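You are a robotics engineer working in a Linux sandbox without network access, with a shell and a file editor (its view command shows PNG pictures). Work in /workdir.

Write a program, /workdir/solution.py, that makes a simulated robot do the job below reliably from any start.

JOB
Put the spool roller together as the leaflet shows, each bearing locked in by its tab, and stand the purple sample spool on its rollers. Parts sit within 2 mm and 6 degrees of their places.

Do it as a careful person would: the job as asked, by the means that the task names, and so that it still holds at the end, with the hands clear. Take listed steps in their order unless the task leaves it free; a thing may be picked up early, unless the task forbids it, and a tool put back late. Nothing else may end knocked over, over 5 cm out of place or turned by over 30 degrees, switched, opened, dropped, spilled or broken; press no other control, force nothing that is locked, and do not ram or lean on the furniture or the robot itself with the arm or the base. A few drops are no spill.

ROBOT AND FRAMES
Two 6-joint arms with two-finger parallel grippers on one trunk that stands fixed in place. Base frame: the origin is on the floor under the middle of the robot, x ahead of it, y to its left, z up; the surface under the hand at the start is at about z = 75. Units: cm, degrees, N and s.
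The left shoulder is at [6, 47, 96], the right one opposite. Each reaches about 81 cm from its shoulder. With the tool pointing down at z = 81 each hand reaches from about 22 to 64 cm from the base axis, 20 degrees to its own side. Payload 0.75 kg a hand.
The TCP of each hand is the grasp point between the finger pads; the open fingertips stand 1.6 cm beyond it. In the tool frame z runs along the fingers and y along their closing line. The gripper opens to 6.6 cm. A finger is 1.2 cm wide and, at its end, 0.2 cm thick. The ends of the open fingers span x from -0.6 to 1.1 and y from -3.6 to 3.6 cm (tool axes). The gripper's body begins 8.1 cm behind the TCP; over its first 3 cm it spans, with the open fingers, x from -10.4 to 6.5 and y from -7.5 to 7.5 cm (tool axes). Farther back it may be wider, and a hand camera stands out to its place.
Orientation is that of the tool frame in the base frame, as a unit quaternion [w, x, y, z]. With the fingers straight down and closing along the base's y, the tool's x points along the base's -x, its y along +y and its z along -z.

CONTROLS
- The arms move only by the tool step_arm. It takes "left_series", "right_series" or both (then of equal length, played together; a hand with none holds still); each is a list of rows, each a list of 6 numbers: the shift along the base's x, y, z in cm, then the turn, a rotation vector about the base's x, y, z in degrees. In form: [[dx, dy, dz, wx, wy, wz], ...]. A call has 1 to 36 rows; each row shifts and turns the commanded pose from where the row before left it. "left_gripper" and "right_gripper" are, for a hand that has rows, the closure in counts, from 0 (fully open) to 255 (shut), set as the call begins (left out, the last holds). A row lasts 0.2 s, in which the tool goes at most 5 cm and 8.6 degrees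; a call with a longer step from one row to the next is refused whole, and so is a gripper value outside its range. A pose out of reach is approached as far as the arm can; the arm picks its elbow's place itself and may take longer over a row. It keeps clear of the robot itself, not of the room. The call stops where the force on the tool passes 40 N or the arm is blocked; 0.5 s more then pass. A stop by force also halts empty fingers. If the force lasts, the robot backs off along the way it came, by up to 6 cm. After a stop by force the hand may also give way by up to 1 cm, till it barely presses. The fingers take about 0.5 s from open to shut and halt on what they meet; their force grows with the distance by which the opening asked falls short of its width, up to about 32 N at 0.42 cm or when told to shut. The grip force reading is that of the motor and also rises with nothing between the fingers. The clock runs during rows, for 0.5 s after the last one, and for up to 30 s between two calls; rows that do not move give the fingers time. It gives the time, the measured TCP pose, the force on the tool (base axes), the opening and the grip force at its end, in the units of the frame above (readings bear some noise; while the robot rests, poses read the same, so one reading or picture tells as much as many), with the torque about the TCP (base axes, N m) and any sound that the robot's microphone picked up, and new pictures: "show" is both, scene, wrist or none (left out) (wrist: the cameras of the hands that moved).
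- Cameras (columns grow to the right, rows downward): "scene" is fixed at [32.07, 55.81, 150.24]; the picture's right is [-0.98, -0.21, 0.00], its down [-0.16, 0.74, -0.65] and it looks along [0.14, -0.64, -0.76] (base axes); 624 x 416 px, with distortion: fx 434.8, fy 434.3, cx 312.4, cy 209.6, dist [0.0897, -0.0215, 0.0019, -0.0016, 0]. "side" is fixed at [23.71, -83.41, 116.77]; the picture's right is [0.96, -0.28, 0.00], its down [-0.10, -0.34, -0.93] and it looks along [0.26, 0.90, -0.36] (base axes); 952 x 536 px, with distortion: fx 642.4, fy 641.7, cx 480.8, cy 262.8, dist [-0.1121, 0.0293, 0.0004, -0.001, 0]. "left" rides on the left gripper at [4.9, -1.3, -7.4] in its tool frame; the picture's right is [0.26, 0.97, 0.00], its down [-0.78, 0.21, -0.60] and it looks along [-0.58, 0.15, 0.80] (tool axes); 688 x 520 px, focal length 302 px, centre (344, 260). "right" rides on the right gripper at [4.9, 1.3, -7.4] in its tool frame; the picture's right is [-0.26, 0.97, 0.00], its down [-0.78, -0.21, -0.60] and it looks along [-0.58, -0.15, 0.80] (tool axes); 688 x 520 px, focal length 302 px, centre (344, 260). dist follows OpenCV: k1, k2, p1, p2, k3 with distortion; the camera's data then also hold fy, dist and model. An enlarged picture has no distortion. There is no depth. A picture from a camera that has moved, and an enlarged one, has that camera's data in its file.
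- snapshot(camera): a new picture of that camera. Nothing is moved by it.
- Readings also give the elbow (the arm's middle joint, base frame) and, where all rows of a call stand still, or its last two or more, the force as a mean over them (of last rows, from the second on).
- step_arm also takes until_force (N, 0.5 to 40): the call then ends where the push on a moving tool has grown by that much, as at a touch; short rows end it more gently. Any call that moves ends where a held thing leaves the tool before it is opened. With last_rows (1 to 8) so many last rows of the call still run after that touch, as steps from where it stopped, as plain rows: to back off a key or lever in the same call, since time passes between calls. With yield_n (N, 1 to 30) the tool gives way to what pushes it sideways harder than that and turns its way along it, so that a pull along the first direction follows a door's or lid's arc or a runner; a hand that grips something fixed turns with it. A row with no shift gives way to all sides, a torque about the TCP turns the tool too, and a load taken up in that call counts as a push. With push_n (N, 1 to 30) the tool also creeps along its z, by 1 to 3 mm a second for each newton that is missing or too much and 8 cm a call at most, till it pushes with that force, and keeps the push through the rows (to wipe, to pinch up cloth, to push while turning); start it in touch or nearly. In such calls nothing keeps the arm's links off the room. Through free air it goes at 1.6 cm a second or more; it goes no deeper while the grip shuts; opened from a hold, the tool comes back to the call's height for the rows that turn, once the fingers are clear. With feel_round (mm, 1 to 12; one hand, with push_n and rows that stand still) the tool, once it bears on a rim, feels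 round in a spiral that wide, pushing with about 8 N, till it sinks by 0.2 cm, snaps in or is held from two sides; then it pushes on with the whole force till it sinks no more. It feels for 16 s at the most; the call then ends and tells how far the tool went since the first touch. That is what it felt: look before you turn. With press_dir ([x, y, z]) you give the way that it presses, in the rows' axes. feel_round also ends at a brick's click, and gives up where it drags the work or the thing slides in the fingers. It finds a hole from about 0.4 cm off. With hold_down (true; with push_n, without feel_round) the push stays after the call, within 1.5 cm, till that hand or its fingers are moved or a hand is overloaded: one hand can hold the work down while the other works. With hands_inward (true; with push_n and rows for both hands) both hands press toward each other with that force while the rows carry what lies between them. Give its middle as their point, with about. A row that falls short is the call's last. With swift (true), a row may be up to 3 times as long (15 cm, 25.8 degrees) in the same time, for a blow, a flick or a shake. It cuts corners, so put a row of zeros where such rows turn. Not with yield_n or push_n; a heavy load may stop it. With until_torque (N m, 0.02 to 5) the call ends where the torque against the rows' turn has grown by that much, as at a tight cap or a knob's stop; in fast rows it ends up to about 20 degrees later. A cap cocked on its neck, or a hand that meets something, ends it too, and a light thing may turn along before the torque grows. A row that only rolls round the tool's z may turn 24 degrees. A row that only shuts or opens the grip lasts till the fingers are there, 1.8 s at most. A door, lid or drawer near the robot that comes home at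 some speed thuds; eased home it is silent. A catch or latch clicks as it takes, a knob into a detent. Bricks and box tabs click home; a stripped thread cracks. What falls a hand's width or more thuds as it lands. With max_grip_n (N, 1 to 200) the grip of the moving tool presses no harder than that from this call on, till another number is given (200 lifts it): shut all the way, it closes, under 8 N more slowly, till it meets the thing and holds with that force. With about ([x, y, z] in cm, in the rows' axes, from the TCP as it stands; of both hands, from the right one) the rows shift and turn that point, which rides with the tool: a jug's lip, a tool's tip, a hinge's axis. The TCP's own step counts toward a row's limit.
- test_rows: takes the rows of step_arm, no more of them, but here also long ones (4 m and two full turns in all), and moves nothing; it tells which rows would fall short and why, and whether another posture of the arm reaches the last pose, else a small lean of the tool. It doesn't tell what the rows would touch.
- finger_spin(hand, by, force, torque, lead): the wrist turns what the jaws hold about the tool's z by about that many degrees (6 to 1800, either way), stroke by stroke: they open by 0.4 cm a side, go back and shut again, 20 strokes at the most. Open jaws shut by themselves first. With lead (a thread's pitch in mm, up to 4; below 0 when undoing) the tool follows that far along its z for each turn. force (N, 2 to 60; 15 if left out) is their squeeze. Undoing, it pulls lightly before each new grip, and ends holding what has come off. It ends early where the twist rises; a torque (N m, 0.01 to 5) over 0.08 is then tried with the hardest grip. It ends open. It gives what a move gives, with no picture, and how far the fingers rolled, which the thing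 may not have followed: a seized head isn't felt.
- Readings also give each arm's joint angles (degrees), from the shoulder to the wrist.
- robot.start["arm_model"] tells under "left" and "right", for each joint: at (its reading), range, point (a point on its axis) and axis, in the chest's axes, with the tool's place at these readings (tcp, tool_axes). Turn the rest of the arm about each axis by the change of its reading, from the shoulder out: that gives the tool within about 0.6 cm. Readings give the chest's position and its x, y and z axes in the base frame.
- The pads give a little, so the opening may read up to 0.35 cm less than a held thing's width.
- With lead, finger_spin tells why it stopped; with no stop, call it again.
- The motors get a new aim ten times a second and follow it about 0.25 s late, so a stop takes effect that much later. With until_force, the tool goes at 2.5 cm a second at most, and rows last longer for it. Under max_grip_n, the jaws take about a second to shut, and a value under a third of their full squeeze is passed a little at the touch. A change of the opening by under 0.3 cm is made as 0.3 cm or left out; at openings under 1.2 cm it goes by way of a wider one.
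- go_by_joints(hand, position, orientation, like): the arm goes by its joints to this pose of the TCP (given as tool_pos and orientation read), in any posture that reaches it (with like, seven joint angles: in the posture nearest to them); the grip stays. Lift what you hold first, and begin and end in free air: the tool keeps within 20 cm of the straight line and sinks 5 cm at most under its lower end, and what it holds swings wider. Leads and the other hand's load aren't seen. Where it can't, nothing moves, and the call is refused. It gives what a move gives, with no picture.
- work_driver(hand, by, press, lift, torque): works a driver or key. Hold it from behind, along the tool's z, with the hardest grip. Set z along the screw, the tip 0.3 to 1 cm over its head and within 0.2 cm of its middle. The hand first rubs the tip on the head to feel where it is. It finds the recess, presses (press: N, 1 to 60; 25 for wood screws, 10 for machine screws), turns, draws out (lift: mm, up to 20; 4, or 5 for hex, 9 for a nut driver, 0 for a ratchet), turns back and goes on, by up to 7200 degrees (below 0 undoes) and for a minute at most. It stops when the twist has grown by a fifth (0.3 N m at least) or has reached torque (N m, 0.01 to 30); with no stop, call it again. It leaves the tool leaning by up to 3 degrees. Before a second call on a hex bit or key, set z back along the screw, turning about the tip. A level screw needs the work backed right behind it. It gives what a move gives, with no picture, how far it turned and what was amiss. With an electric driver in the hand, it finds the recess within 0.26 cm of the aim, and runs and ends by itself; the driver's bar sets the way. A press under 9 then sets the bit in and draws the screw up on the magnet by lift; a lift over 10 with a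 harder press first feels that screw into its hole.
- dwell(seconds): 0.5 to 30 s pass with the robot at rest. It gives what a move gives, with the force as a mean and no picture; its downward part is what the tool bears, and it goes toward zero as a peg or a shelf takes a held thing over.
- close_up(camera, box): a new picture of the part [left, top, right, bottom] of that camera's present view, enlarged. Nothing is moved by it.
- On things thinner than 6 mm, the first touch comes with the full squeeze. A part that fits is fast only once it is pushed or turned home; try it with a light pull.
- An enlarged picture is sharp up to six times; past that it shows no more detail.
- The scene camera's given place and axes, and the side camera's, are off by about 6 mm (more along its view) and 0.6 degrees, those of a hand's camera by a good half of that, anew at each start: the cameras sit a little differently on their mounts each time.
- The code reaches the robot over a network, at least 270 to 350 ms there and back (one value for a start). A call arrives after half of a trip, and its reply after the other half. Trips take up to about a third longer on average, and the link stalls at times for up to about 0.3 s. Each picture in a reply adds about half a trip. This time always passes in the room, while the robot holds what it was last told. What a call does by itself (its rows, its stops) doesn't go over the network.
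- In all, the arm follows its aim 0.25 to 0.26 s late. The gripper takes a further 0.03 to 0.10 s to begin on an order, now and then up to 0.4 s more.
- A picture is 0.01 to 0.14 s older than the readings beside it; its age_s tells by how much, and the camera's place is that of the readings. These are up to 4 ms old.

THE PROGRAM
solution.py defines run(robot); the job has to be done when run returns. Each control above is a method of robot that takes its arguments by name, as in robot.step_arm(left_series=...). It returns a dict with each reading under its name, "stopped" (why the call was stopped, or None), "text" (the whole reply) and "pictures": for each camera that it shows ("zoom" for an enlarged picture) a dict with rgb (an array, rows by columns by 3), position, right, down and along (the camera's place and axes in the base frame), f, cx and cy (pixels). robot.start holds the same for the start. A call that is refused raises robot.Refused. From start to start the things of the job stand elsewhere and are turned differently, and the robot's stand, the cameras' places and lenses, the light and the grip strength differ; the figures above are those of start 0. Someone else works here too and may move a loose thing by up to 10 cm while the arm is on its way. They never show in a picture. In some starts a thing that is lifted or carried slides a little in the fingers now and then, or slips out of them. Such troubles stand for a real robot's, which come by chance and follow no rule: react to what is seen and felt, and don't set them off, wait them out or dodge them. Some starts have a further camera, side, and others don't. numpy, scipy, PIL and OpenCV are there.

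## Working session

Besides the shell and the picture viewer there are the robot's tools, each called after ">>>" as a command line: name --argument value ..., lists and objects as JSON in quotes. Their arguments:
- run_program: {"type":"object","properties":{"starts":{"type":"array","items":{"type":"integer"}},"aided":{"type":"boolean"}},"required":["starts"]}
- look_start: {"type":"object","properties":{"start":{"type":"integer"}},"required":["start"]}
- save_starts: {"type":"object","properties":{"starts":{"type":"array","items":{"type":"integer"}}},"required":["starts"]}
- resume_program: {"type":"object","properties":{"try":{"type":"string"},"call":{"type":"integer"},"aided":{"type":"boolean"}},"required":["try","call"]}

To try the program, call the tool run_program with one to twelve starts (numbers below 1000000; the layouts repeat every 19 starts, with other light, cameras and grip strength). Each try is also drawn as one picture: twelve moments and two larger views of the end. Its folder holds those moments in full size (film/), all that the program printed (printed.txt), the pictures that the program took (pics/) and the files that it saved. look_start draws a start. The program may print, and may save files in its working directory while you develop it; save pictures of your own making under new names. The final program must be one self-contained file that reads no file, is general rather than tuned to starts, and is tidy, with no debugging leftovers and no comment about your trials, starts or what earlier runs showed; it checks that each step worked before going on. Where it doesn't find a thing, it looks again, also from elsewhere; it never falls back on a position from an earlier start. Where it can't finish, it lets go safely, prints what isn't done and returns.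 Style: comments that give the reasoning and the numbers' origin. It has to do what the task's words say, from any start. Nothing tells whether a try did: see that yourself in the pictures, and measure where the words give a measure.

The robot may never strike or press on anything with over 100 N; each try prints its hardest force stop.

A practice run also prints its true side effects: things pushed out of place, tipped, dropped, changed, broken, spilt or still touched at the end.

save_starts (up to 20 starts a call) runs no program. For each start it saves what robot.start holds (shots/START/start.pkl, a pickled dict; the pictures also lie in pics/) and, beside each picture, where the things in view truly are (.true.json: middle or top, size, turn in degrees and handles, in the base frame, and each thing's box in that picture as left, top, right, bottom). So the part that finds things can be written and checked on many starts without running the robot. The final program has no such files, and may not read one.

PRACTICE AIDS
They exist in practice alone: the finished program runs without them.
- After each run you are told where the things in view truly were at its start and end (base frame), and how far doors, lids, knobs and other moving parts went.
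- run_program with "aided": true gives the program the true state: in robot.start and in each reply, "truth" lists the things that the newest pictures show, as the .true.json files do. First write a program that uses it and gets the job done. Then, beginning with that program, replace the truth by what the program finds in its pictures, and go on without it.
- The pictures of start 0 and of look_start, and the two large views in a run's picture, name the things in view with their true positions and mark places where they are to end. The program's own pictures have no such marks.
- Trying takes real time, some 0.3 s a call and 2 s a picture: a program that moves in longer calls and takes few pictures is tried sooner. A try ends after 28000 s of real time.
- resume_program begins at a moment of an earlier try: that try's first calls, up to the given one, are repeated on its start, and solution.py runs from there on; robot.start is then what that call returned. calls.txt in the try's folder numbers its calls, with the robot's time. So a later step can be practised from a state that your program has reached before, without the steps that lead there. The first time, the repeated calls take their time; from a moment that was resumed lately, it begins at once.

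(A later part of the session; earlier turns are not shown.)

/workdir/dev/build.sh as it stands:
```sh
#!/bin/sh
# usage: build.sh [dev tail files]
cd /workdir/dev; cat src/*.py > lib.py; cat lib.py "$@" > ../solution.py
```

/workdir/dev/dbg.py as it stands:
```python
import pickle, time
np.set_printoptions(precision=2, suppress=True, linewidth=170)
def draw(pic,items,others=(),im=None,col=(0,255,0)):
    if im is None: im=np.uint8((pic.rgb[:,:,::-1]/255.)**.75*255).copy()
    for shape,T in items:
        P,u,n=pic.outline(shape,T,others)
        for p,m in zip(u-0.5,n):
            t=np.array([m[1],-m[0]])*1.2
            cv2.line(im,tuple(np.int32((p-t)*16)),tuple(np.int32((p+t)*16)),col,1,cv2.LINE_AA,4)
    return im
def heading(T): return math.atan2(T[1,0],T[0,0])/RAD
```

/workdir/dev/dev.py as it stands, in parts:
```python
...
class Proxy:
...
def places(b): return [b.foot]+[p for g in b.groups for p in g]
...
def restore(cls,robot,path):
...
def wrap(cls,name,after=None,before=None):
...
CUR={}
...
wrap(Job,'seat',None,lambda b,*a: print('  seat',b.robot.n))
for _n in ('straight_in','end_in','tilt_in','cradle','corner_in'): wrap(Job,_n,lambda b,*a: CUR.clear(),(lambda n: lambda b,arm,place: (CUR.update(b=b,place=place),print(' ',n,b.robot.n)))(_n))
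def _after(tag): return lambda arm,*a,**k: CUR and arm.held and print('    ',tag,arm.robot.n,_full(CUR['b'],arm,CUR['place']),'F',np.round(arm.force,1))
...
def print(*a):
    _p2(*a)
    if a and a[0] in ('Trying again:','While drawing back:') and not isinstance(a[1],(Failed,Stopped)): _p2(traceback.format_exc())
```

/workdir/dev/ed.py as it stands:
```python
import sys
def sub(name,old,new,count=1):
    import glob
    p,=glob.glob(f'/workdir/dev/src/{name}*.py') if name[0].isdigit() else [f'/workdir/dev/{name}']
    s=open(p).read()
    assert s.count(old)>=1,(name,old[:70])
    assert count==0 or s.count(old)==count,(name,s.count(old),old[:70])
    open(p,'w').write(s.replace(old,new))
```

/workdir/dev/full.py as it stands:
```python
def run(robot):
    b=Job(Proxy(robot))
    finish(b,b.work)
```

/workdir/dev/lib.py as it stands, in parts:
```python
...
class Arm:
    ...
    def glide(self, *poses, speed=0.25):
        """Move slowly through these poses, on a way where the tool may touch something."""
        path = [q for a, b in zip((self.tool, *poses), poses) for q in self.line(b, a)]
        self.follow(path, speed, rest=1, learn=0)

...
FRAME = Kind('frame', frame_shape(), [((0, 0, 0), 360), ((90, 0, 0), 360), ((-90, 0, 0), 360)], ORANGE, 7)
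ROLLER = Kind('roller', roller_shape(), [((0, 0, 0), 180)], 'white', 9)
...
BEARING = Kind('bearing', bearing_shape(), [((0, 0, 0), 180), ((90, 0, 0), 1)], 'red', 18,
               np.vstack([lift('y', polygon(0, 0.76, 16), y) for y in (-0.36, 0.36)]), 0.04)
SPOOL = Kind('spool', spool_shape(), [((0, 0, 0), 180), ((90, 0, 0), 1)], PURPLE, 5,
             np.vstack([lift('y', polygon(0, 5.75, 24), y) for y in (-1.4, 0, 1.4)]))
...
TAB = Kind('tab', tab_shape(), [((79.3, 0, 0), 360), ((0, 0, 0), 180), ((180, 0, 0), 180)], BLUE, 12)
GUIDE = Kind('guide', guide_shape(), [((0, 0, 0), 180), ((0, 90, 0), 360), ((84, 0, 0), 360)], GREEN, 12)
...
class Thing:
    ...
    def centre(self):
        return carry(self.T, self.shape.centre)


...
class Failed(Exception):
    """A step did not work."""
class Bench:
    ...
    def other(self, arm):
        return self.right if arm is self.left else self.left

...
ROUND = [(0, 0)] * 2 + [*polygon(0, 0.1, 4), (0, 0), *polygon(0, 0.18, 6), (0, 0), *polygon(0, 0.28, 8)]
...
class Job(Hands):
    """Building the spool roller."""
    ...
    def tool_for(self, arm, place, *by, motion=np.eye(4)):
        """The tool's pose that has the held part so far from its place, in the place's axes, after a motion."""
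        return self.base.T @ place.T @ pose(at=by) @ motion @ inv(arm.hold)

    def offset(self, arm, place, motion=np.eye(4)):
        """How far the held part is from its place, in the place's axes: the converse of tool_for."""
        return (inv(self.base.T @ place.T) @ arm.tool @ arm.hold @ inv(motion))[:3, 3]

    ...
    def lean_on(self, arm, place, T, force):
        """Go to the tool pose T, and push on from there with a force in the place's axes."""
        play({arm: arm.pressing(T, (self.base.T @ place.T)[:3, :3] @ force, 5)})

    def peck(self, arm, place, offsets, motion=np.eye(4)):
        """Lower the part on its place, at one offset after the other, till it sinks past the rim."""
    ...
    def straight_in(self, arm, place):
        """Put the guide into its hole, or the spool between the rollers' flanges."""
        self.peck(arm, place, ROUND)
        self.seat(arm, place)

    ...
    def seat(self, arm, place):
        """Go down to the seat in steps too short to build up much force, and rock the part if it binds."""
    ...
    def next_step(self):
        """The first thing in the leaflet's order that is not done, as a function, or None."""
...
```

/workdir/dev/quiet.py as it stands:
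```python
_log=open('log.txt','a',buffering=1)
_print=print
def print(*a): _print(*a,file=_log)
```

```bash
cd /workdir/dev; cat src/30_arm.py
```

```text
# --------------------------------------------------------------------------------------------- Arms
# Joints are in the order waist, shoulder, elbow, forearm roll, wrist pitch, wrist roll.

# From the robot's arm model: the links' lengths, and the upper arm's slant at zero.
UPPER_ARM, FOREARM, HAND, ELBOW_BEND = 30.594, 30.0, 20.0, 11.31
# The joints' working ranges: those of the arm model or less, so that there is room to correct.
JOINTS_FROM, JOINTS_TO = np.array([-60, -60, 0, -110, 18, -168]), np.array([130, 67, 160, 110, 121, 168])
# The tool pointing straight down.
DOWN = np.diag([-1.0, 1.0, -1.0])
# The widest gap, and the middle of the pads, which lies off the TCP (see FINGER).
OPEN, PAD_X = 6.6, 0.35
PAD = np.array([PAD_X, 0, 1.2])
# The hand cameras' pictures, in pixels.
VIEW, FOCAL = np.array([688, 520]), 302.3
# The servos' gains of this type of arm in N m/rad, turned into N cm a degree.
STIFFNESS = np.array([43, 265, 227, 78, 37, 10.4]) * 100 * RAD
# Measured as the gap between aims and readings: how far an aim must lead before friction lets the
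# joint follow, and how far each joint sags when the upper arm, the forearm, the tool's z or its x is level.
DEAD_BAND = np.array([0.2, 0.72, 0.43, 0.1, 0.1, 0.3])
WEIGHT = np.array([[0, 0, 0, 0], [1.0, 0.46, 0.09, 0], [0, 0.62, 0, 0],
                   [0, 0, 0.63, 0], [0, 0, 0.52, 0], [0, 0, 0, -0.23]])
MOST_ROWS = 36


class Stopped(Exception):
    """A move ended early."""


def play(orders, gap=None):
    """Send joint aims, a row each, to one arm or to both: orders is {arm: aims}."""
    rows = {arm: arm.rows(aims) for arm, aims in orders.items()}
    grips = {} if gap is None else {arm.name + '_gripper': round(255 * (1 - min(gap, OPEN) / OPEN)) for arm in orders}
    first = next(iter(orders))
    for i in range(0, len(rows[first]), MOST_ROWS):
        reply = first.robot.step_arm(**{arm.name + '_series': rows[arm][i:i + MOST_ROWS] for arm in orders}, **grips)
        for arm, aims in orders.items():
            arm.read(reply)
            arm.aim = aims[:i + MOST_ROWS][-1]
        if reply['stopped']:
            for arm in orders:
                arm.take_aim()
            raise Stopped(reply['stopped'])
        # Friction alone shows as up to 15 N, and no step here needs more than 10 N besides.
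        if max(norm(arm.force) for arm in orders) > 28:
            raise Stopped('the hand presses on something')


class Arm:
    """One arm, moved in true poses: its readings are corrected by what its camera has seen.

    q are the joint angles as read, aim those that the robot steers for. The force reading drowns
    in friction, so a touch is told by where the hand gets to, and a force is made by aiming beyond.
    """

    def __init__(self, robot, name):
        self.robot, self.name = robot, name
        self.side = 1 if name == 'left' else -1
        self.shoulder = np.array([6.0, 47.0 * self.side, 96.0])
        self.signs = np.array([-self.side, 1, 1, -self.side, 1, -self.side])
        self.read(robot.start)
        # way tells on which side of its dead band each aim lies; sag is what WEIGHT leaves unexplained.
        self.aim, self.way = self.q.copy(), np.zeros(6)
        self.sag, self.empty_sag = np.zeros(6), np.zeros(6)
        self.held, self.hold, self.grasp = None, None, None
        self.drawn_mount = inv(self.read_pose) @ camera_pose(robot.start['pictures'][name])
        self.set_errors(np.zeros(18))

    def set_errors(self, errors):
        """Offsets of the six joints, of the arm's foot (a nudge) and of the camera on its mount (a nudge)."""
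        self.errors = errors
        self.foot = nudge(pose(at=self.shoulder), errors[6:12]) @ pose(at=-self.shoulder)
        self.mount = nudge(self.drawn_mount, errors[12:])

    def links(self, q):
        """The tool's pose by the drawing, with each joint's axis and a point on it."""
        a = q * self.signs
        turned = rot((0, 0, a[0]))
        forearm = turned @ rot((0, a[1] + a[2], 0))
        rolled = forearm @ rot((0, 0, a[3]))
        R = rolled @ rot((0, a[4], 0)) @ rot((0, 0, a[5]))
        elbow = self.shoulder + UPPER_ARM * (turned @ rot((0, a[1] + ELBOW_BEND, 0)))[:, 2]
        wrist = elbow + FOREARM * forearm[:, 2]
        axes = np.array([UP, turned[:, 1], turned[:, 1], forearm[:, 2], rolled[:, 1], R[:, 2]])
        points = np.array([self.shoulder, self.shoulder, elbow, wrist, wrist, wrist])
        return pose(R, wrist + HAND * R[:, 2]), axes * self.signs[:, None], points

    def solve(self, T, least_bend=0.0):
        """The joint angles (elbow up) of a pose by the drawing; the arm stretches out if it is too far."""
        x, y, z = T[:3, 3] - HAND * T[:3, 2] - self.shoulder
        cos = (x * x + y * y + z * z - UPPER_ARM ** 2 - FOREARM ** 2) / (2 * UPPER_ARM * FOREARM)
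        bend = max(least_bend * RAD, math.acos(min(1.0, max(-1.0, cos))))
        heading = math.atan2(y, x)
        rise = math.atan2(math.hypot(x, y), z) - math.atan2(FOREARM * math.sin(bend),
                                                            UPPER_ARM + FOREARM * math.cos(bend))
        M = (rot((0, 0, heading / RAD)) @ rot((0, (rise + bend) / RAD, 0))).T @ T[:3, :3]
        q = np.array([heading, rise, bend, math.atan2(M[1, 2], M[0, 2]),
                      math.acos(min(1.0, max(-1.0, M[2, 2]))), math.atan2(M[2, 1], -M[2, 0])])
        return q / RAD * self.signs + [0, -ELBOW_BEND, ELBOW_BEND, 0, 0, 0]

    def tool_at(self, q):
        """The tool's true pose at these readings."""
        return self.foot @ self.links(q + self.errors[:6])[0]

    def joints_for(self, T):
        """The readings at a true pose. The robot follows no aim with a straighter elbow than 18 degrees."""
        return self.solve(inv(self.foot) @ T, 18) - self.errors[:6]

    def room(self, T):
        """By how many degrees the joints keep inside their working ranges at this pose."""
        q = self.joints_for(T)
        stretch = norm(T[:3, 3] - HAND * T[:3, 2] - carry(self.foot, self.shoulder))
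        # At those 18 degrees the wrist is 59.8 cm out, and a centimetre less is worth 6 degrees or more.
        return min(np.min(q - JOINTS_FROM), np.min(JOINTS_TO - q), 6 * (59.8 - stretch))

    @property
    def tool(self):
        return self.tool_at(self.q)

    def read(self, reply):
        w, *v = reply[self.name + '_orientation']
        turn = unit(np.array(v)) * 2 * math.atan2(norm(v), w) / RAD
        self.read_pose = pose(turn, reply[self.name + '_tool_pos'])
        # The pose is given more finely than the joint angles are.
        self.q = self.solve(self.read_pose)
        self.gap = reply[self.name + '_finger_gap']
        self.force = np.array(reply[self.name + '_contact_force'])
        self.reply = reply

    def rows(self, aims):
        """The rows of step_arm that lead from the present aim through these."""
        poses = [self.links(q)[0] for q in [self.aim, *aims]]
        return [apart(b, a).tolist() for a, b in zip(poses, poses[1:])]

    def take_aim(self):
        """Give the arm its own pose as its aim, so that the aim is known again."""
        self.aim, self.way = self.q.copy(), np.zeros(6)
        with contextlib.suppress(self.robot.Refused):
            self.read(self.robot.go_by_joints(hand=self.name, position=list(self.reply[self.name + '_tool_pos']),
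                                              orientation=list(self.reply[self.name + '_orientation'])))

    def droop(self, q):
        """How far the aims must lead the joints to carry the arm's weight."""
        T, axes, points = self.links(q)
        levers = np.array([unit(points[2] - points[1]), unit(points[3] - points[2]), T[:3, 2], T[:3, 0]])
        return self.sag + (axes * (WEIGHT @ np.cross(levers, UP))).sum(1)

    def take_up_slack(self, way, aim):
        """The aim, moved across each joint's dead band to the side that the joint is to go."""
        before, self.way = self.way, np.clip(way, -1, 1)
        return aim + DEAD_BAND * (self.way - before)

    def pressing(self, T, force, rows=3):
        """Aims that lead to T and beyond it by as much as makes the soft joints push with that force."""
        q = self.joints_for(T)
        _, axes, points = self.links(q)
        bend = np.cross(axes, carry(T, PAD) - points) @ force / STIFFNESS
        start = self.take_up_slack((q - self.q) / 0.1 + bend / DEAD_BAND, self.aim)
        goal = q + self.droop(q) + bend + DEAD_BAND * self.way
        return [start + (goal - start) * i / rows for i in range(rows + 1)]

    def press(self, force):
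        """Push with that force from where the hand is."""
        play({self: self.pressing(self.tool, force)})

    def follow(self, path, speed=2.5, rest=2, learn=0.25, gap=None):
        """Move through joint angles at most speed cm a row, rest some rows, and learn that share of the sag."""
        aims, before, last = [], self.q, self.aim
        for q in path:
            ready = self.take_up_slack((q - before) / 0.1, last)
            if not aims and speed <= 1.5:
                # Else the joints would set off one by one, and the hand stray by up to 4 mm.
                aims, last = [ready], ready
            goal = q + self.droop(q) + DEAD_BAND * self.way
            step = apart(self.links(goal)[0], self.links(last)[0])
            # A row may turn by 8.6 degrees; 6.5 leave room for the bow of a way by the joints.
            n = math.ceil(max(norm(step[:3]) / speed, np.abs(goal - last).max() / (2.4 * speed),
                              norm(step[3:]) / 6.5, 1e-6))
            aims += [last + (goal - last) * (i + 1) / n for i in range(n)]
            start, before, last = before, q, goal
        play({self: aims + [last] * rest}, gap)
        slack = self.aim - self.q - self.droop(self.q)
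        # Friction and load together keep no joint more than 2 degrees from its aim.
        if learn and np.abs(slack).max() > 4:
            self.take_aim()
            raise Stopped(f'the {self.name} arm is held back')
        moved = np.abs(self.q - start) > 0.12
        expected = np.where(moved, DEAD_BAND * np.sign(self.q - start), np.clip(slack, -DEAD_BAND, DEAD_BAND))
        self.sag += (slack - expected) * learn

    def line(self, T, start=None):
        """Joint angles along the straight way to T, at most 2 cm and 5 degrees apart."""
        start = self.tool if start is None else start
        step = apart(T, start)
        n = math.ceil(max(norm(step[:3]) / 2.0, norm(step[3:]) / 5, 1e-6))
        return [self.joints_for(nudge(start, step * (i + 1) / n)) for i in range(n)]

    def move(self, T, **options):
        """Go straight to T through free air."""
        self.follow(self.line(T), **options)

    def glide(self, *poses, speed=0.25):
        """Move slowly through these poses, on a way where the tool may touch something."""
        path = [q for a, b in zip((self.tool, *poses), poses) for q in self.line(b, a)]
        self.follow(path, speed, rest=1, learn=0)

    def settle(self, T, point=PAD):
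        """Correct until a point of the tool is where it would be at T; the joints scatter by 1 mm."""
        for _ in range(3):
            if norm((carry(self.tool, point) - carry(T, point)) * [1, 1, 0.6]) < 0.1:
                break
            self.follow([self.joints_for(T)], rest=1)

    def grip(self, gap):
        """Set the fingers; four rows at rest cover their delay and their half second of travel."""
        play({self: [self.aim] * 4}, gap)

    def take_up(self, thing, grasp, hold):
        """Note that the hand has a thing, at the pose hold in the tool's axes."""
        self.held, self.grasp, self.hold, self.empty_sag = thing, grasp, hold, self.sag.copy()

    def unload(self):
        """Forget the sag that came from the held thing's weight; the small parts cause none to speak of."""
        if self.held.kind in (BASE, SPOOL):
            self.sag = self.empty_sag.copy()

    def put_off(self):
        """Note that the hand bears its thing no more."""
        self.unload()
        self.held.T, self.held = self.tool @ self.hold, None

    def fingers(self, T=None, gap=None):
        """The fingers as (shape, pose), with the tool at T."""
        T, gap = self.tool if T is None else T, self.gap if gap is None else gap
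        return [(shape, T @ pose(at=(0, side * gap / 2, 0))) for side, shape in FINGERS.items()]

    def bulk(self, T):
        """The gripper's body and the forearm as (shape, pose), with the tool at T."""
        _, axes, points = self.links(self.joints_for(T) + self.errors[:6])
        along = unit(points[3] - points[2])
        forearm = self.foot @ pose(np.array([np.cross(axes[2], along), axes[2], along]).T, points[2])
        return [(PALM, T), (FOREARM_BODY, forearm)]

    def load(self, T):
        return [(self.held.shape, T @ self.hold)] if self.held else []

    def body(self, T, gap):
        return self.fingers(T, gap) + self.bulk(T) + self.load(T)

    def sight(self, point, turn, tilt):
        """A way up from point: tilt off the vertical, and turned inward from the way to the shoulder."""
        x, y, _ = self.shoulder - point
        return rot((0, 0, math.atan2(y, x) / RAD + self.side * turn)) @ rot((0, tilt, 0)) @ UP

    def picture(self, point, radius):
        """A picture of that radius round a point; it is sharp up to a sixfold enlargement."""
        x, y, z = carry(inv(self.tool @ self.mount), point)
        z = max(z, 1.0)
        half = VIEW / 2 * np.clip(radius * FOCAL / z / (VIEW[1] / 2), 1 / 6, 1)
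        middle = np.clip(VIEW / 2 + np.array([x, y]) * FOCAL / z, half, VIEW - half)
        reply = self.robot.close_up(camera=self.name, box=[round(v) for v in (*(middle - half), *(middle + half))])
        raw, = reply['pictures'].values()
        # The arm creeps a little between calls; the camera's given place tells how far.
        self.q = self.solve(camera_pose(raw) @ inv(self.drawn_mount))
        return Picture(raw, self.tool @ self.mount, self.fingers() + self.load(self.tool))
```

```bash
cd /workdir/dev; cat src/85_hands.py
```

```text
# ----------------------------------------------------------------------------------------- Handling

class Hands(Bench):
    """Taking a part, carrying it and letting it go."""

    def loose(self, kind):
        return [thing for thing in self.all(kind) if thing.seat is None]

    def fetch(self, kind, goals):
        """Take a loose part of this kind so that it can be put at one of the goals; gives the arm."""
        for arm in self.arms:
            # An empty hand needs under 0.3 degrees; more means that the robot's aim has strayed from ours.
            if np.abs(arm.sag).max() > 0.45:
                arm.take_aim()
                arm.sag = np.zeros(6)
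        # A round may go to a drag, a relay, or a part that is no longer where it was.
        for _ in range(6):
            if not self.loose(kind):
                self.survey()
            things = self.loose(kind)
            # One that lies where a part is to go would be in the way of the others.
            things = [thing for thing in things if any(norm(thing.centre - carry(T, kind.shape.centre))
                                                       < 2 * kind.shape.radius for T in goals)] or things
            plan, spot = best_plan(self, takes(self, things), goals), None
            if plan is None:
                plan, spot = relay_plan(self, things, goals)
            if plan is None and kind is BASE:
                self.drag(things[0], goals[0])
                continue
            if plan is None:
                self.find_again(things[0])
                raise Failed(f'no grasp suits the {kind.name}')
            plan = self.approach(plan, goals if spot is None else [spot])
            if plan:
                self.take(plan)
                if spot is None:
                    return plan.arm
                self.put_down(plan.arm, [spot])
        raise Failed(f'the {kind.name} does not come to lie handily')

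    def drag(self, base, goal):
        """Draw a base that no grasp reaches toward the goal, with the shut fingertips hooked into a slot."""
        arm, T, way = hook_plan(self, base, goal)
        self.travel(arm, back_off(T, HOVER))
        arm.move(shifted(T, 1.5 * UP), gap=0, rest=3)
        arm.glide(T)
        # The base slides at 3 N; as much again from above keeps the tips from riding out of the slot.
        play({arm: arm.pressing(shifted(T, DRAG * way), 3 * (way - UP), 15)})
        arm.press(np.zeros(3))
        arm.move(shifted(arm.tool, 4 * UP), speed=1)
        base.T = shifted(base.T, DRAG * way)
        self.find_again(base)

    def approach(self, plan, goals):
        """Hover over the thing and look; gives the plan that suits what is seen there, or None."""
        arm, thing = plan.arm, plan.thing
        for _ in range(3):
            hover = back_off(thing.T @ plan.grasp.pose, HOVER)
            self.travel(arm, self.vantage(arm, hover, thing.shape, thing.T, 0.75, thing))
            if not self.look_round(arm, thing):
                before = thing.centre
                self.find_again(thing)
                if norm(thing.centre - before) > 0.6:
                    return None
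            plan = best_plan(self, takes(self, [thing], [arm]), goals)
            # What is seen holds best for the posture that it was seen from, so a much turned hand looks anew.
            if plan is None or norm(apart(thing.T @ plan.grasp.pose, arm.tool)[3:]) < 25:
                break
        return plan

    def take(self, plan):
        """Go in along the fingers, check that the part is still there, grip it and lift it clear."""
        _, arm, thing, grasp = plan
        T = thing.T @ grasp.pose
        thing.tried.append(T)
        if norm(arm.tool[:3, 3] - back_off(T, HOVER)[:3, 3]) > 2:
            self.travel(arm, back_off(T, HOVER))
        arm.grip(grasp.gap)
        arm.move(back_off(T, 2.2), speed=1.5)
        picture = arm.picture(thing.centre, thing.shape.radius + 0.8)
        others = self.blockers(arm, picture, thing)
        if (picture.coloured(thing.kind, thing.T, others, 1.0) < (0.1 if thing.kind.painted else 0.35)
                and picture.fit(thing.shape, thing.T, spread([0.1] * 3 + [1] * 3), others, 5)[2] < 0.8):
            raise Failed(f'the {thing.kind.name} is no longer there')
        for back in (1.0, 0):
            arm.move(back_off(T, back), speed=0.5, rest=1)
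            arm.settle(back_off(T, back))
        # Three times the joints' scatter means that a finger stands on something.
        if norm(carry(arm.tool, PAD) - carry(T, PAD)) > 0.35:
            raise Failed(f'the fingers do not get round the {thing.kind.name}')
        arm.grip(0)
        # The pads give by 0.8 mm on these hard parts; a wrong pair of faces is off by 3 mm or more.
        if abs(arm.gap + 0.08 - grasp.width) > 0.25:
            arm.grip(grasp.gap)
            raise Failed(f'the fingers shut to the wrong width for the {thing.kind.name}')
        # The pads centre and square the part; what is off along them stays.
        x, _, z, _, turn, _ = apart(inv(T) @ arm.tool, np.eye(4))
        arm.take_up(thing, grasp, inv(grasp.pose @ pose((0, turn, 0), (x, 0, z))))
        arm.move(shifted(arm.tool, 2.5 * UP), speed=0.6, learn=0.6)

    def see_hold(self, arm):
        """Measure how the part sits in the fingers; gives False if it has slid."""
        kind, shape = arm.held.kind, arm.held.shape
        picture = arm.picture(carry(arm.tool @ arm.hold, shape.centre), shape.radius + 0.8)
        T0, pads = arm.tool @ arm.hold, arm.tool @ pose(at=PAD)
        others = arm.fingers() + self.bodies()
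        # A part can shift along the pads and turn about their closing line, and hardly else. The camera
        # looks along a tab and can't tell its turn or distance; those are known from when it was taken.
        turning = np.array([2, 6, 2]) * (0.02 if kind is TAB else 1)

        def fit_from(turns, shifts):
            starts = [pads @ pose((0, turn, 0), (x, 0, z)) @ inv(pads) @ T0 for turn in turns for x, z in shifts]
            covs = [spread([give, 0.04, give, *turning], T0, pads) for give in (0.06, 0.2)]
            return picture.best_fit(kind, starts, covs, others)

        fit = fit_from([0], [(0, 0)] + [(-0.15, 0), (0.15, 0)] * (kind is TAB))
        # Between the fingers a part is in their shade, so fewer of its edges show than on a tray.
        if kind is not TAB and not picture.shows(kind, fit[0], fit[2] + 0.04, others, 0):
            slid = fit_from((0, -9, 9, -18, 18, -30, 30), ((0, 0), (-0.4, 0), (0.4, 0), (0, 0.5)))
            if picture.merit(kind, slid, others) > picture.merit(kind, fit, others) + 0.1:
                fit = slid
        T, info, share = fit
        least = 0.45 if kind is TAB or (kind is BEARING and picture.steely(T, others)) else 0.6
        if share < least or picture.coloured(kind, T, others, 1.0) < 0.3 * (not kind.painted):
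            raise Failed(f'the {kind.name} does not show between the fingers')
        if kind is TAB:
            sight = np.r_[unit(pads[:3, 3] - picture.camera[:3, 3]), 0, 0, 0]
            info = blurred(info, np.outer(sight, sight) + spread([0.03] * 6))
        # A part that slides goes down; for a tab that is felt later, on top of the frame.
        sinking = spread([0, 0, 0 if kind is TAB else 0.2, 0, 0, 0])
        fused, misfit = fuse(T0, spread([0.08, 0.04, 0.08, *turning * (1, 0.5, 1)], T0, pads) + sinking, T, info)
        arm.hold = inv(arm.tool) @ (fused if misfit < 4 or kind is TAB else T)
        # More than this calls for another pose of the hand.
        step = apart(arm.tool @ arm.hold, T0)
        return norm(step[:3]) < 0.5 and norm(step[3:]) < 8

    def bring(self, arm, goals, height):
        """Carry the held part to that height over the handiest of the goals; gives its index."""
        for _ in range(3):
            # With the part already in the hand, a stance that is barred by a hair is still worth a try.
            grasp = arm.grasp._replace(pose=inv(arm.hold))
            _, i, turn = best_stance(arm, arm.held.kind, goals, grasp, self.bodies(), 1.4 * BARRED)
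            if i is None:
                raise Failed(f'the {arm.held.kind.name} sits badly in the fingers')
            arm.hold = arm.hold @ inv(turn)
            self.travel(arm, shifted(goals[i], height * UP) @ inv(arm.hold))
            if self.see_hold(arm):
                return i
        raise Failed(f'the {arm.held.kind.name} keeps sliding')

    def let_go(self, arm):
        """Ease off, open as far as there is room, and draw back: the hand strays by up to 4 mm as it starts."""
        thing = arm.held
        arm.unload()
        # A bearing is hardly pressed on, and a slip of the hand could pull it off its cradle.
        if thing.kind is not BEARING:
            arm.press(np.zeros(3))
        T, others = arm.tool, self.bodies()
        gaps = [arm.grasp.gap + more for more in (0, 0.6, 1.2) if arm.grasp.gap + more <= OPEN]
        arm.grip(max(gaps, key=lambda gap: 0.1 * gap + min(0.3, clearance(arm.fingers(T, gap), others))))
        arm.put_off()
        if thing.kind is BEARING:
            # Straight up, so that a finger that brushes it does not draw it off its cradle.
            arm.move(shifted(T, 2 * UP), speed=0.5, rest=0)
        arm.move(back_off(T, HOVER), speed=1.2)
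        arm.grip(OPEN)

    def lower(self, arm, T):
        """Set the held part down, with the tool at T; it aims 2.5 mm lower, so that the part surely rests."""
        thing = arm.held
        arm.move(shifted(T, 0.7 * UP), speed=1)
        arm.settle(shifted(T, 0.7 * UP))
        arm.glide(shifted(T, -0.25 * UP))
        self.let_go(arm)
        if not self.look(arm, thing, 1.2):
            self.find_again(thing)

    def put_down(self, arm, spots):
        """Put the held part at the handiest of these poses."""
        self.lower(arm, spots[self.bring(arm, spots, 2.5)] @ inv(arm.hold))

    def put_aside(self, arm):
        """Lay the held part at a free spot: in a way in which it rests, or else just as it hangs."""
        spots = free_spots(self, arm.held)
        try:
            return self.put_down(arm, spots)
        except Failed:
            if not arm.held:
                raise
        others = self.bodies()
        turns = [arm.tool[:3, :3]] + [rot(yaw * UP) @ DOWN for yaw in range(0, 360, 45)]
        for spot, R in itertools.product(spots, turns):
            low = min(carry(U, shape.skin)[:, 2].min() for shape, U in arm.fingers(pose(R)) + arm.load(pose(R)))
            middle, floor = carry(spot, arm.held.shape.centre), carry(spot, arm.held.shape.skin)[:, 2].min()
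            T = pose(R, np.r_[(middle - carry(pose(R) @ arm.hold, arm.held.shape.centre))[:2], floor - low])
            if arm.room(T) > 0 and clearance(arm.body(shifted(T, 0.5 * UP), arm.grasp.gap), others, 0.4) >= 0.4:
                self.travel(arm, shifted(T, 2.5 * UP))
                return self.lower(arm, T)
        raise Failed(f'there is no room to lay the {arm.held.kind.name} down')
```

```bash
cd /workdir/runs; for d in 040* 037*; do echo $d $(tac $d/log.txt | awk '/build_in spool/{exit} {print}' | tac | grep -E "hold|glide|press|sits|assembly" | sed 's/  */ /g; s/\[ /[/g' | awk '{ if($1=="hold") printf "H(%s %s) ",$5,$7; else if($1=="assembly") printf "A(%s) ",$6; else if ($1=="sits") printf "=> %s ",$7; else printf "%s/%s ",$4,$5 }'); done
```

```text
040_start136 H(-0. 0.07) A(-0.05) -0.04/0.59 -0.06/-0.01 -0.02/-0.03 A(0.03) => -0.04
040_start137 H(0.04 -0.17) A(0.01) -0.04/0.54 -0.01/0.07 0.03/-0.08 A(0.03) => -0.05
040_start138 H(-0.01 0.34) A(0.07) -0.01/0.61 0.04/-0.04 0.06/-0.05 A(0.03) => 0.01
040_start139 H(0.03 -0.17) A(-0.04) -0.24/0.39 -0.15/0.31 0.13/0.35 0.23/-0.01 0.23/-0. A(0.08) => 0.27
040_start140 H(0.03 0.04) A(0.) 0./0.47 -0.01/0.01 -0./-0.01 A(-0.) => 0.13
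040_start141 H(-0.05 0.27) H(0. -0.02) A(0.07) 0.11/0.55 0.09/0.06 0.08/0.02 A(-0.01) => -0.06
040_start142 H(-0.06 0.3) A(0.02) 0.06/0.82 0.03/0.41 -0.02/0.4 -0.05/0.52 0.07/0.22 -0.03/-0.01 0./-0.01 A(0.07) => -0.25
040_start143 H(-0.03 -0.14) A(0.04) -0.03/0.43 -0.04/-0.03 -0.04/-0.05 A(-0.02) => -0.14
040_start144 H(-0.05 0.2) A(0.19) -0.08/0.35 0.22/0. 0.24/0.01 A(-0.07) => 0.14
040_start145 H(-0. 0.01) A(-0.11) 0.05/0.65 0.05/0.1 0.08/0.1 A(0.07) => -0.05
040_start146 H(0. -0.06) A(0.04) -0.07/0.44 -0.05/-0.02 -0.08/-0.03 A(0.04) => -0.27
040_start147 H(-0.04 0.19) A(-0.05) -0.03/0.43 0.05/0.22 0.07/0.19 H(0.08 -0.9) A(-0.02) -0.09/0.54 0.03/0.15 0.05/0.14 A(0.11) => 0.02
037_start122 H(0.01 -0.11) A(-0.03) -0./0.43 -0.01/0.03 -0.02/0.02 A(-0.04) => -0.02
037_start124 H(0.02 0.1) A(-0.09) 0.13/0.73 0.01/0.86 0.02/0.05 0.06/0.04 A(0.13) => 0.07
037_start125 H(0.05 -0.69) A(0.14) -0.04/0.43 -0.01/0.02 0.02/-0.02 A(-0.01) => 0.16
037_start126 H(0.02 -0.05) A(-0.05) 0.04/0.45 0.04/-0.08 0.05/-0.11 A(0.02) => -0.04
037_start127 H(0.01 0.04) H(0.03 -0.07) A(0.05) -0.13/1.16 -0.06/0.49 -0.07/0.05 A(0.) => -0.02 H(-0.18 1.94) A(-0.07) -0.01/1.04 -0.05/1.02 -0.06/1.02 -0.02/1.05 -0.04/1.04 0./1.04 0.09/1.02 -0.04/1.02 -0.04/1.02 0.01/1.07 -0.14/1.05 -0.15/1.05 H(0.12 -1.81) A(0.04) -0.03/1.12 -0.1/1.07 -0.1/1.07 -0.01/1.06 -0.04/1.04 -0.04/1.03 0.08/1.09 -0.11/1.03 -0.15/1.03 -0.08/1.26 -0.09/1.02 -0.09/1.03 H(0.01 -0.2) A(-0.04) 0.2/0.99 0.06/1.17 0.03/0.97 0.01/0.97 -0.13/1.12 -0.06/1.02 -0.26/0.94 -0.27/0.49 -0.32/0.48 -0.32/0.45 -0.29/0.45 -0.3/0.45 -0.32/0.44 -0.29/0.45 -0.29/0.44 A(0.05) => 0.02 A(0.) A(-0.01) H(-0.05 -0.04) A(0.) A(-0.02) H(-0. 0.) A(0.) A(0.) H(-0.01 -0.02) H(-0.05 -0.05) A(0.07) -0.08/2.91 0.3/2.65 0.16/2.17 -0.07/1.1 -0.32/0.95 0.09/0.3 0.16/0.07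 A(-0.2) => -0.11 H(0.02 0.06) A(0.16) 0.16/3.02 -0.16/2.71 -0.13/2.19 0.05/1.43 0.2/1.18 0.14/0.69 0.21/0.26 -0.03/-0.08 A(-0.06) => 0.03 A(0.25) => 0.2 H(-0.03 0.22) A(0.) A(-0.34) H(-0.01 -0.05) A(0.29) 0.11/0.43 0.1/0.34 A(0.) A(-0.27) H(0.01 -0.07) A(-0.06) 0.13/0.38 A(-0.06) => -0.02 A(-0.02) => -0.01 A(0.58) => 0.06 A(-0.55) => -1.27 A(0.) A(0.14) A(-0.12) => -1.27 A(0.) A(0.09) A(-0.1) => -1.25 A(0.) A(0.13) A(-0.13) => -1.26 A(0.) A(0.11) A(-0.11) => -1.27 A(0.53) => -1.23 A(-0.51) => -1.26 A(0.61) => -1.26 H(-0.03 0.06) A(0.) A(-0.44) H(-0.01 -0.17)
037_start129 H(-0.03 -0.06) A(0.1) 0.06/0.53 0.12/0.36 0.09/0.36 0.01/0.62 -0.01/0.35 -0.01/0.35 0.04/0.64 0.08/0.36 0.08/0.36 0.08/0.68 0.13/0.39 0.11/0.39 H(0.01 -0.03) A(-0.04) -0.11/0.59 -0.06/0.62 -0.06/0.1 -0.02/0.09 A(-0.05) => -0.07
037_start130 H(-0.03 -0.09) A(0.03) 0.02/0.33 0.05/0.03 0.09/-0.02 A(0.01) => -0.13
037_start131 H(0.04 -0.05) A(0.05) -0.07/0.49 0.07/-0.09 0.1/-0.1 A(0.06) => 0.08
037_start132 H(-0.03 0.06) A(0.07) 0.04/0.57 0.04/0.37 0.01/0.34 0./0.43 0.03/0.37 -0.06/-0.06 -0.03/-0.05 A(0.09) => -0.22
037_start133 H(0.04 -0.03) A(0.03) -0.04/0.62 -0.06/-0.07 -0.06/-0.06 A(-0.05) => 0.09
037_start134 H(-0.04 0.14) A(0.03) -0.12/0.63 -0.05/-0.04 -0.06/-0.02 A(-0.04) => 0.14
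037_start135 H(0. -0.19) A(-0.01) -0.02/0.7 0.04/-0.01 0.15/0. A(0.06) => 0.1
```

```bash
cd /workdir/dev; cat > /tmp/e.py <<'EOF'
from ed import sub
sub('90','''    def straight_in(self, arm, place):
        """Put the guide into its hole, or the spool between the rollers' flanges."""
        self.peck(arm, place, ROUND)
        self.seat(arm, place)
''','''    def straight_in(self, arm, place):
        """Put the guide into its hole, or the spool between the rollers' flanges."""
        self.peck(arm, place, ROUND)
        self.seat(arm, place)

    def centre_in(self, arm, place):
        """Stand the spool on the rollers, midway between their flanges: it has nearly 3 mm of play to each side."""
        self.straight_in(arm, place)
        x, y, z = self.offset(arm, place)
        # Lifted by a third of the flanges' height, it is laid against one pair and then the other.
        stops = []
        for side in (1, -1):
            self.lean_on(arm, place, self.tool_for(arm, place, x, y + 0.5 * side, z + 0.15), 0.5 * side * Y)
            stops.append(self.offset(arm, place)[1])
        y = middle = np.mean(stops)
        for _ in range(4):
            arm.glide(self.tool_for(arm, place, x, y, z + 0.15))
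            arm.glide(self.tool_for(arm, place, x, y, z - 0.1))
            miss = self.offset(arm, place)[1] - middle
            if abs(miss) < 0.06:
                break
            y -= 0.6 * miss
        if self.offset(arm, place)[2] > z + 0.2:
            raise Failed('the spool stands on a flange')
''')
sub('90','''        ways_in = {FRAME: self.end_in, ROLLER: self.tilt_in, BEARING: self.cradle, TAB: self.corner_in}
        ways_in.get(kind, self.straight_in)(arm, place)
''','''        ways_in = {FRAME: self.end_in, ROLLER: self.tilt_in, BEARING: self.cradle, TAB: self.corner_in,
                   GUIDE: self.straight_in, SPOOL: self.centre_in}
        ways_in[kind](arm, place)
''')
EOF
PYTHONPATH=. python3 /tmp/e.py
sed -i "s/for _n in ('straight_in','end_in','tilt_in','cradle','corner_in')/for _n in ('centre_in','end_in','tilt_in','cradle','corner_in')/" dev.py
cat >> dev.py <<'EOF'
wrap(Job,'straight_in',lambda b,r,arm,place: place.kind is GUIDE and CUR.clear(),lambda b,arm,place: (CUR.update(b=b,place=place),print('  straight_in',b.robot.n)))
EOF
cat > e26.py <<'EOF'
def _no(self,n): raise KeyboardInterrupt('stop')
Job.recover=_no
def tr(arm):
    r=arm.robot.snapshot(camera=arm.name)
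    print('       truth',[(t['name'][:6],t['centre'],t['tilt']) for t in r['truth'] if t['name'] in('roller base','sample spool','roller')])
wrap(Arm,'glide',lambda arm,*a,**k: CUR and arm.held and tr(arm))
wrap(Job,'lean_on',lambda b,r,arm,*a,**k: CUR and arm.held and tr(arm))
def run(robot):
    b=restore(Job,Proxy(robot),'/workdir/runs/040_start142/cp_621.pkl')
    try: b.next_step()()
    except (Failed,Stopped) as e: print('FAILED',e)
EOF
./build.sh dbg.py quiet.py dev.py e26.py; python3 lint.py
```

```text
undefined set()
attrs set()
unused ['run'] []
```

>>> resume_program --try "040_start142" --call 621 --aided true

```text
start 142: the program ran to its end; ended at 1390 s after 61 calls; force stops 0; side effects: none; picture: runs/041_start142/film.png
truly, at the start (base frame, cm): roller base middle [35.3, -0.3, 75.7], turned -85.0 degrees; side frame middle [32.7, 12.9, 77.9], turned 88.0 degrees; roller middle [39.1, 21.0, 76.7], turned -92.0 degrees; small bearing middle [27.8, 18.4, 76.5], turned -92.0 degrees; locking tab middle [27.5, 23.2, 77.2], turned -92.0 degrees; small bearing middle [32.8, 18.2, 76.5], turned -92.0 degrees; locking tab middle [33.0, 23.0, 77.2], turned -92.0 degrees; side frame middle [32.0, -15.2, 77.9], turned -91.0 degrees; roller middle [38.1, -23.6, 76.7], turned -91.0 degrees; small bearing middle [26.9, -20.4, 76.5], turned -91.0 degrees; locking tab middle [26.3, -25.2, 77.2], turned -91.0 degrees; small bearing middle [31.9, -20.5, 76.5], turned -91.0 degrees; locking tab middle [31.8, -25.3, 77.2], turned -91.0 degrees; filament guide middle [33.3, 33.2, 77.7], turned -92.0 degrees; sample spool middle [31.7, -36.3, 82.0], turned -91.0 degrees; roller tray middle [33.0, 25.2, 75.6], turned -92.0 degrees
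truly, at the end (base frame, cm): roller base middle [35.3, -0.6, 75.7], turned -85.0 degrees; side frame middle [34.9, 3.6, 77.9], turned 95.0 degrees; roller middle [38.3, -0.4, 78.8], turned -85.0 degrees; small bearing middle [31.9, 2.9, 78.8], turned 95.0 degrees; locking tab middle [31.9, 3.4, 80.0], turned -85.0 degrees; small bearing middle [38.0, 3.4, 78.8], turned -85.0 degrees; locking tab middle [37.9, 4.0, 80.0], turned -85.0 degrees; side frame middle [35.7, -4.9, 77.9], turned -85.0 degrees; roller middle [32.3, -1.0, 78.8], turned 95.0 degrees; small bearing middle [38.7, -4.2, 78.8], turned 95.0 degrees; locking tab middle [38.7, -4.7, 80.0], turned -85.0 degrees; locking tab middle [32.7, -5.3, 80.0], turned 95.0 degrees; filament guide middle [29.7, -1.2, 77.7], turned 95.0 degrees; sample spool middle [35.3, -0.8, 85.5], turned 95.0 degrees; leaflet middle [62.6, -1.5, 91.9], turned -90.0 degrees; roller tray middle [33.1, 26.3, 75.6], turned -89.0 degrees
truly, parts that move: insert press knob slides from 0 (shut) to 75 (open) mm: -0 at the start, -0 to -0 on the way, -0 at the end
```

```bash
cd /workdir/runs; sed 's/  */ /g; s/\[ /[/g' 041_start142/log.txt | cut -c1-220 | head -120
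```

```text
== CP 621 build_in spool t 0 cpu 1 pics 0
 look spool True [31.84 -36.19 81.99] [0.08 0.15 -0. -0.12 0. -0.26] sp 0.00 sh 0.98 vw 0.91 col 0.70 p001_look_spool
 take 625 right spool cost 1.3 w 5.00 gap 6.60 lean 0 [31.84 -36.19 81.99]
 last look 0.70 p002_lastlook
 shut 4.99
 took gap 4.99 miss [0.05 0. 0.12 0. -0.32 0. ]
 hold 639 True [-0.05 -0.05 -0. 0.22 -0.56 0.14] raw [-0.07 -0.06 0.03 0.2 -0.76 0.14] lean 1 sp 0.00 sh 0.96 vw 0.82 col 0.79 p003_hold
 assembly 641 right True [0.04 0.01 -0. 0.26 0.3 0.05] z 75.00 whole 0.89 sp 0.00 sh 0.95 vw 0.32 col 0.68 p004_asm
 centre_in 642
 straight_in 642
 glide 644 [-0.06 -0.03 0.43 -0.17 0.16 0. ] F [2.9 2. -1.4]
 truth [('roller', [35.3, -0.6, 75.7], 0), ('roller', [38.3, -0.4, 78.8], 0), ('roller', [32.4, -0.9, 78.8], 0), ('sample', [35.3, -1.0, 86.0], 1)]
 glide 646 [0.04 0.01 0.4 0.17 -0.19 -0.01] F [3.6 4.3 6.3]
 truth [('roller', [35.3, -0.6, 75.7], 0), ('roller', [38.4, -0.4, 78.8], 0), ('roller', [32.4, -0.9, 78.8], 5), ('sample', [35.4, -0.9, 86.0], 1)]
 press 648 [-0.01 -0.05 0.4 -0.06 -0.07 -0. ] F [-1.7 -3.2 3.1]
 glide 650 [0.01 0.08 0.6 0.17 0.04 0. ] F [0.9 1.1 -2. ]
 truth [('roller', [35.3, -0.6, 75.7], 0), ('roller', [38.4, -0.4, 78.8], 0), ('roller', [32.3, -1.0, 78.8], 2), ('sample', [35.4, -0.9, 86.2], 1)]
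 glide 652 [0.01 0.08 -0.04 0.28 -0.08 -0.02] F [3.1 4.2 8.3]
 truth [('roller', [35.3, -0.6, 75.7], 0), ('roller', [38.4, -0.4, 78.8], 0), ('roller', [32.3, -0.9, 78.7], 2), ('sample', [35.4, -0.9, 85.6], 1)]
 seat 653
 glide 654 [0.04 0.13 -0.01 0.06 0.04 -0.01] F [-3.9 -7.7 -0.8]
 truth [('roller', [35.3, -0.6, 75.7], 0), ('roller', [38.4, -0.4, 78.8], 1), ('roller', [32.3, -0.9, 78.8], 1), ('sample', [35.4, -0.8, 85.6], 1)]
 lean 656 [-0.05 0.61 0.04 -0.29 0.06 -0.1 ] F [-4.3 -7.7 -3.8]
 truth [('roller', [35.3, -0.6, 75.7], 0), ('roller', [38.3, -0.3, 78.8], 1), ('roller', [32.3, -0.8, 78.8], 1), ('sample', [35.2, -0.4, 85.6], 1)]
 lean 658 [-0.09 -0.11 0.06 0.4 -0.08 0.09] F [4.4 9.4 -2.4]
 truth [('roller', [35.3, -0.6, 75.7], 0), ('roller', [38.3, -0.5, 78.8], 1), ('roller', [32.3, -1.1, 78.8], 2), ('sample', [35.3, -1.1, 85.6], 1)]
 glide 660 [-0. 0.23 0.05 -0.29 0.17 0. ] F [-4.2 -7.4 -4. ]
 truth [('roller', [35.3, -0.6, 75.7], 0), ('roller', [38.3, -0.4, 78.8], 0), ('roller', [32.3, -1.0, 78.8], 0), ('sample', [35.3, -0.7, 85.6], 1)]
 glide 662 [0.01 0.31 -0.02 0.05 0.04 -0.01] F [4.9 6.5 -0.6]
 truth [('roller', [35.3, -0.6, 75.7], 0), ('roller', [38.3, -0.4, 78.8], 0), ('roller', [32.3, -0.9, 78.8], 0), ('sample', [35.3, -0.7, 85.6], 1)]
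 glide 664 [-0.13 0.12 0.13 -0.28 0.28 -0. ] F [-3.2 -2.6 -4.6]
 truth [('roller', [35.3, -0.6, 75.7], 0), ('roller', [38.3, -0.4, 78.8], 0), ('roller', [32.3, -1.0, 78.8], 0), ('sample', [35.2, -0.8, 85.7], 1)]
 glide 666 [-0.03 0.14 0.15 -0.29 -0.06 -0. ] F [-1.2 -2.5 -2.2]
 truth [('roller', [35.3, -0.6, 75.7], 0), ('roller', [38.3, -0.4, 78.8], 0), ('roller', [32.3, -1.0, 78.8], 0), ('sample', [35.3, -0.8, 85.7], 1)]
 glide 668 [0.02 0.33 0.08 -0.06 0.16 0. ] F [-4. -6.9 -3.9]
 truth [('roller', [35.3, -0.6, 75.7], 0), ('roller', [38.3, -0.4, 78.8], 1), ('roller', [32.3, -1.0, 78.8], 0), ('sample', [35.4, -0.6, 85.7], 1)]
 glide 670 [0.01 0.32 -0.03 -0.06 0.05 -0. ] F [4.4 7.5 0.5]
 truth [('roller', [35.3, -0.6, 75.7], 0), ('roller', [38.3, -0.4, 78.8], 1), ('roller', [32.3, -0.9, 78.8], 0), ('sample', [35.3, -0.6, 85.6], 1)]
 glide 672 [-0.06 0.27 -0.02 -0.06 0.16 -0. ] F [3.7 5.6 -2.2]
 truth [('roller', [35.3, -0.6, 75.7], 0), ('roller', [38.3, -0.4, 78.8], 1), ('roller', [32.3, -1.0, 78.8], 0), ('sample', [35.3, -0.7, 85.6], 1)]
 glide 674 [-0.01 0.31 -0.03 0.05 0.04 -0.01] F [3.8 6.1 -1.9]
 truth [('roller', [35.3, -0.6, 75.7], 0), ('roller', [38.3, -0.4, 78.8], 1), ('roller', [32.3, -1.0, 78.8], 0), ('sample', [35.3, -0.7, 85.6], 1)]
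 assembly 681 right True [-0.03 0.11 -0. -0.19 -0.13 -0.02] z 75.00 whole 0.86 sp 0.16 sh 0.82 vw 0.37 col 0.85 p005_asm
 sits 682 right spool True [-0. -0.19 -0.04 0.04 0. 0.05] sp 0.00 sh 1.00 vw 0.79 col 0.69 p006_sits
```

```bash
cd /workdir/dev; cat >> dev.py <<'EOF'
def _lg(b,arm):
    if arm.held.kind is SPOOL and arm.held.centre[2]>0: CUR.update(b=b,place=b.places[-1]) if b.base else None
wrap(Hands,'let_go',lambda b,r,arm: CUR.clear(),_lg)
wrap(Arm,'grip',lambda a,r,gap: _after('open ')(a))
EOF
./build.sh dbg.py quiet.py dev.py full.py; cp -r src src_bak11
```

```text
(no output)
```

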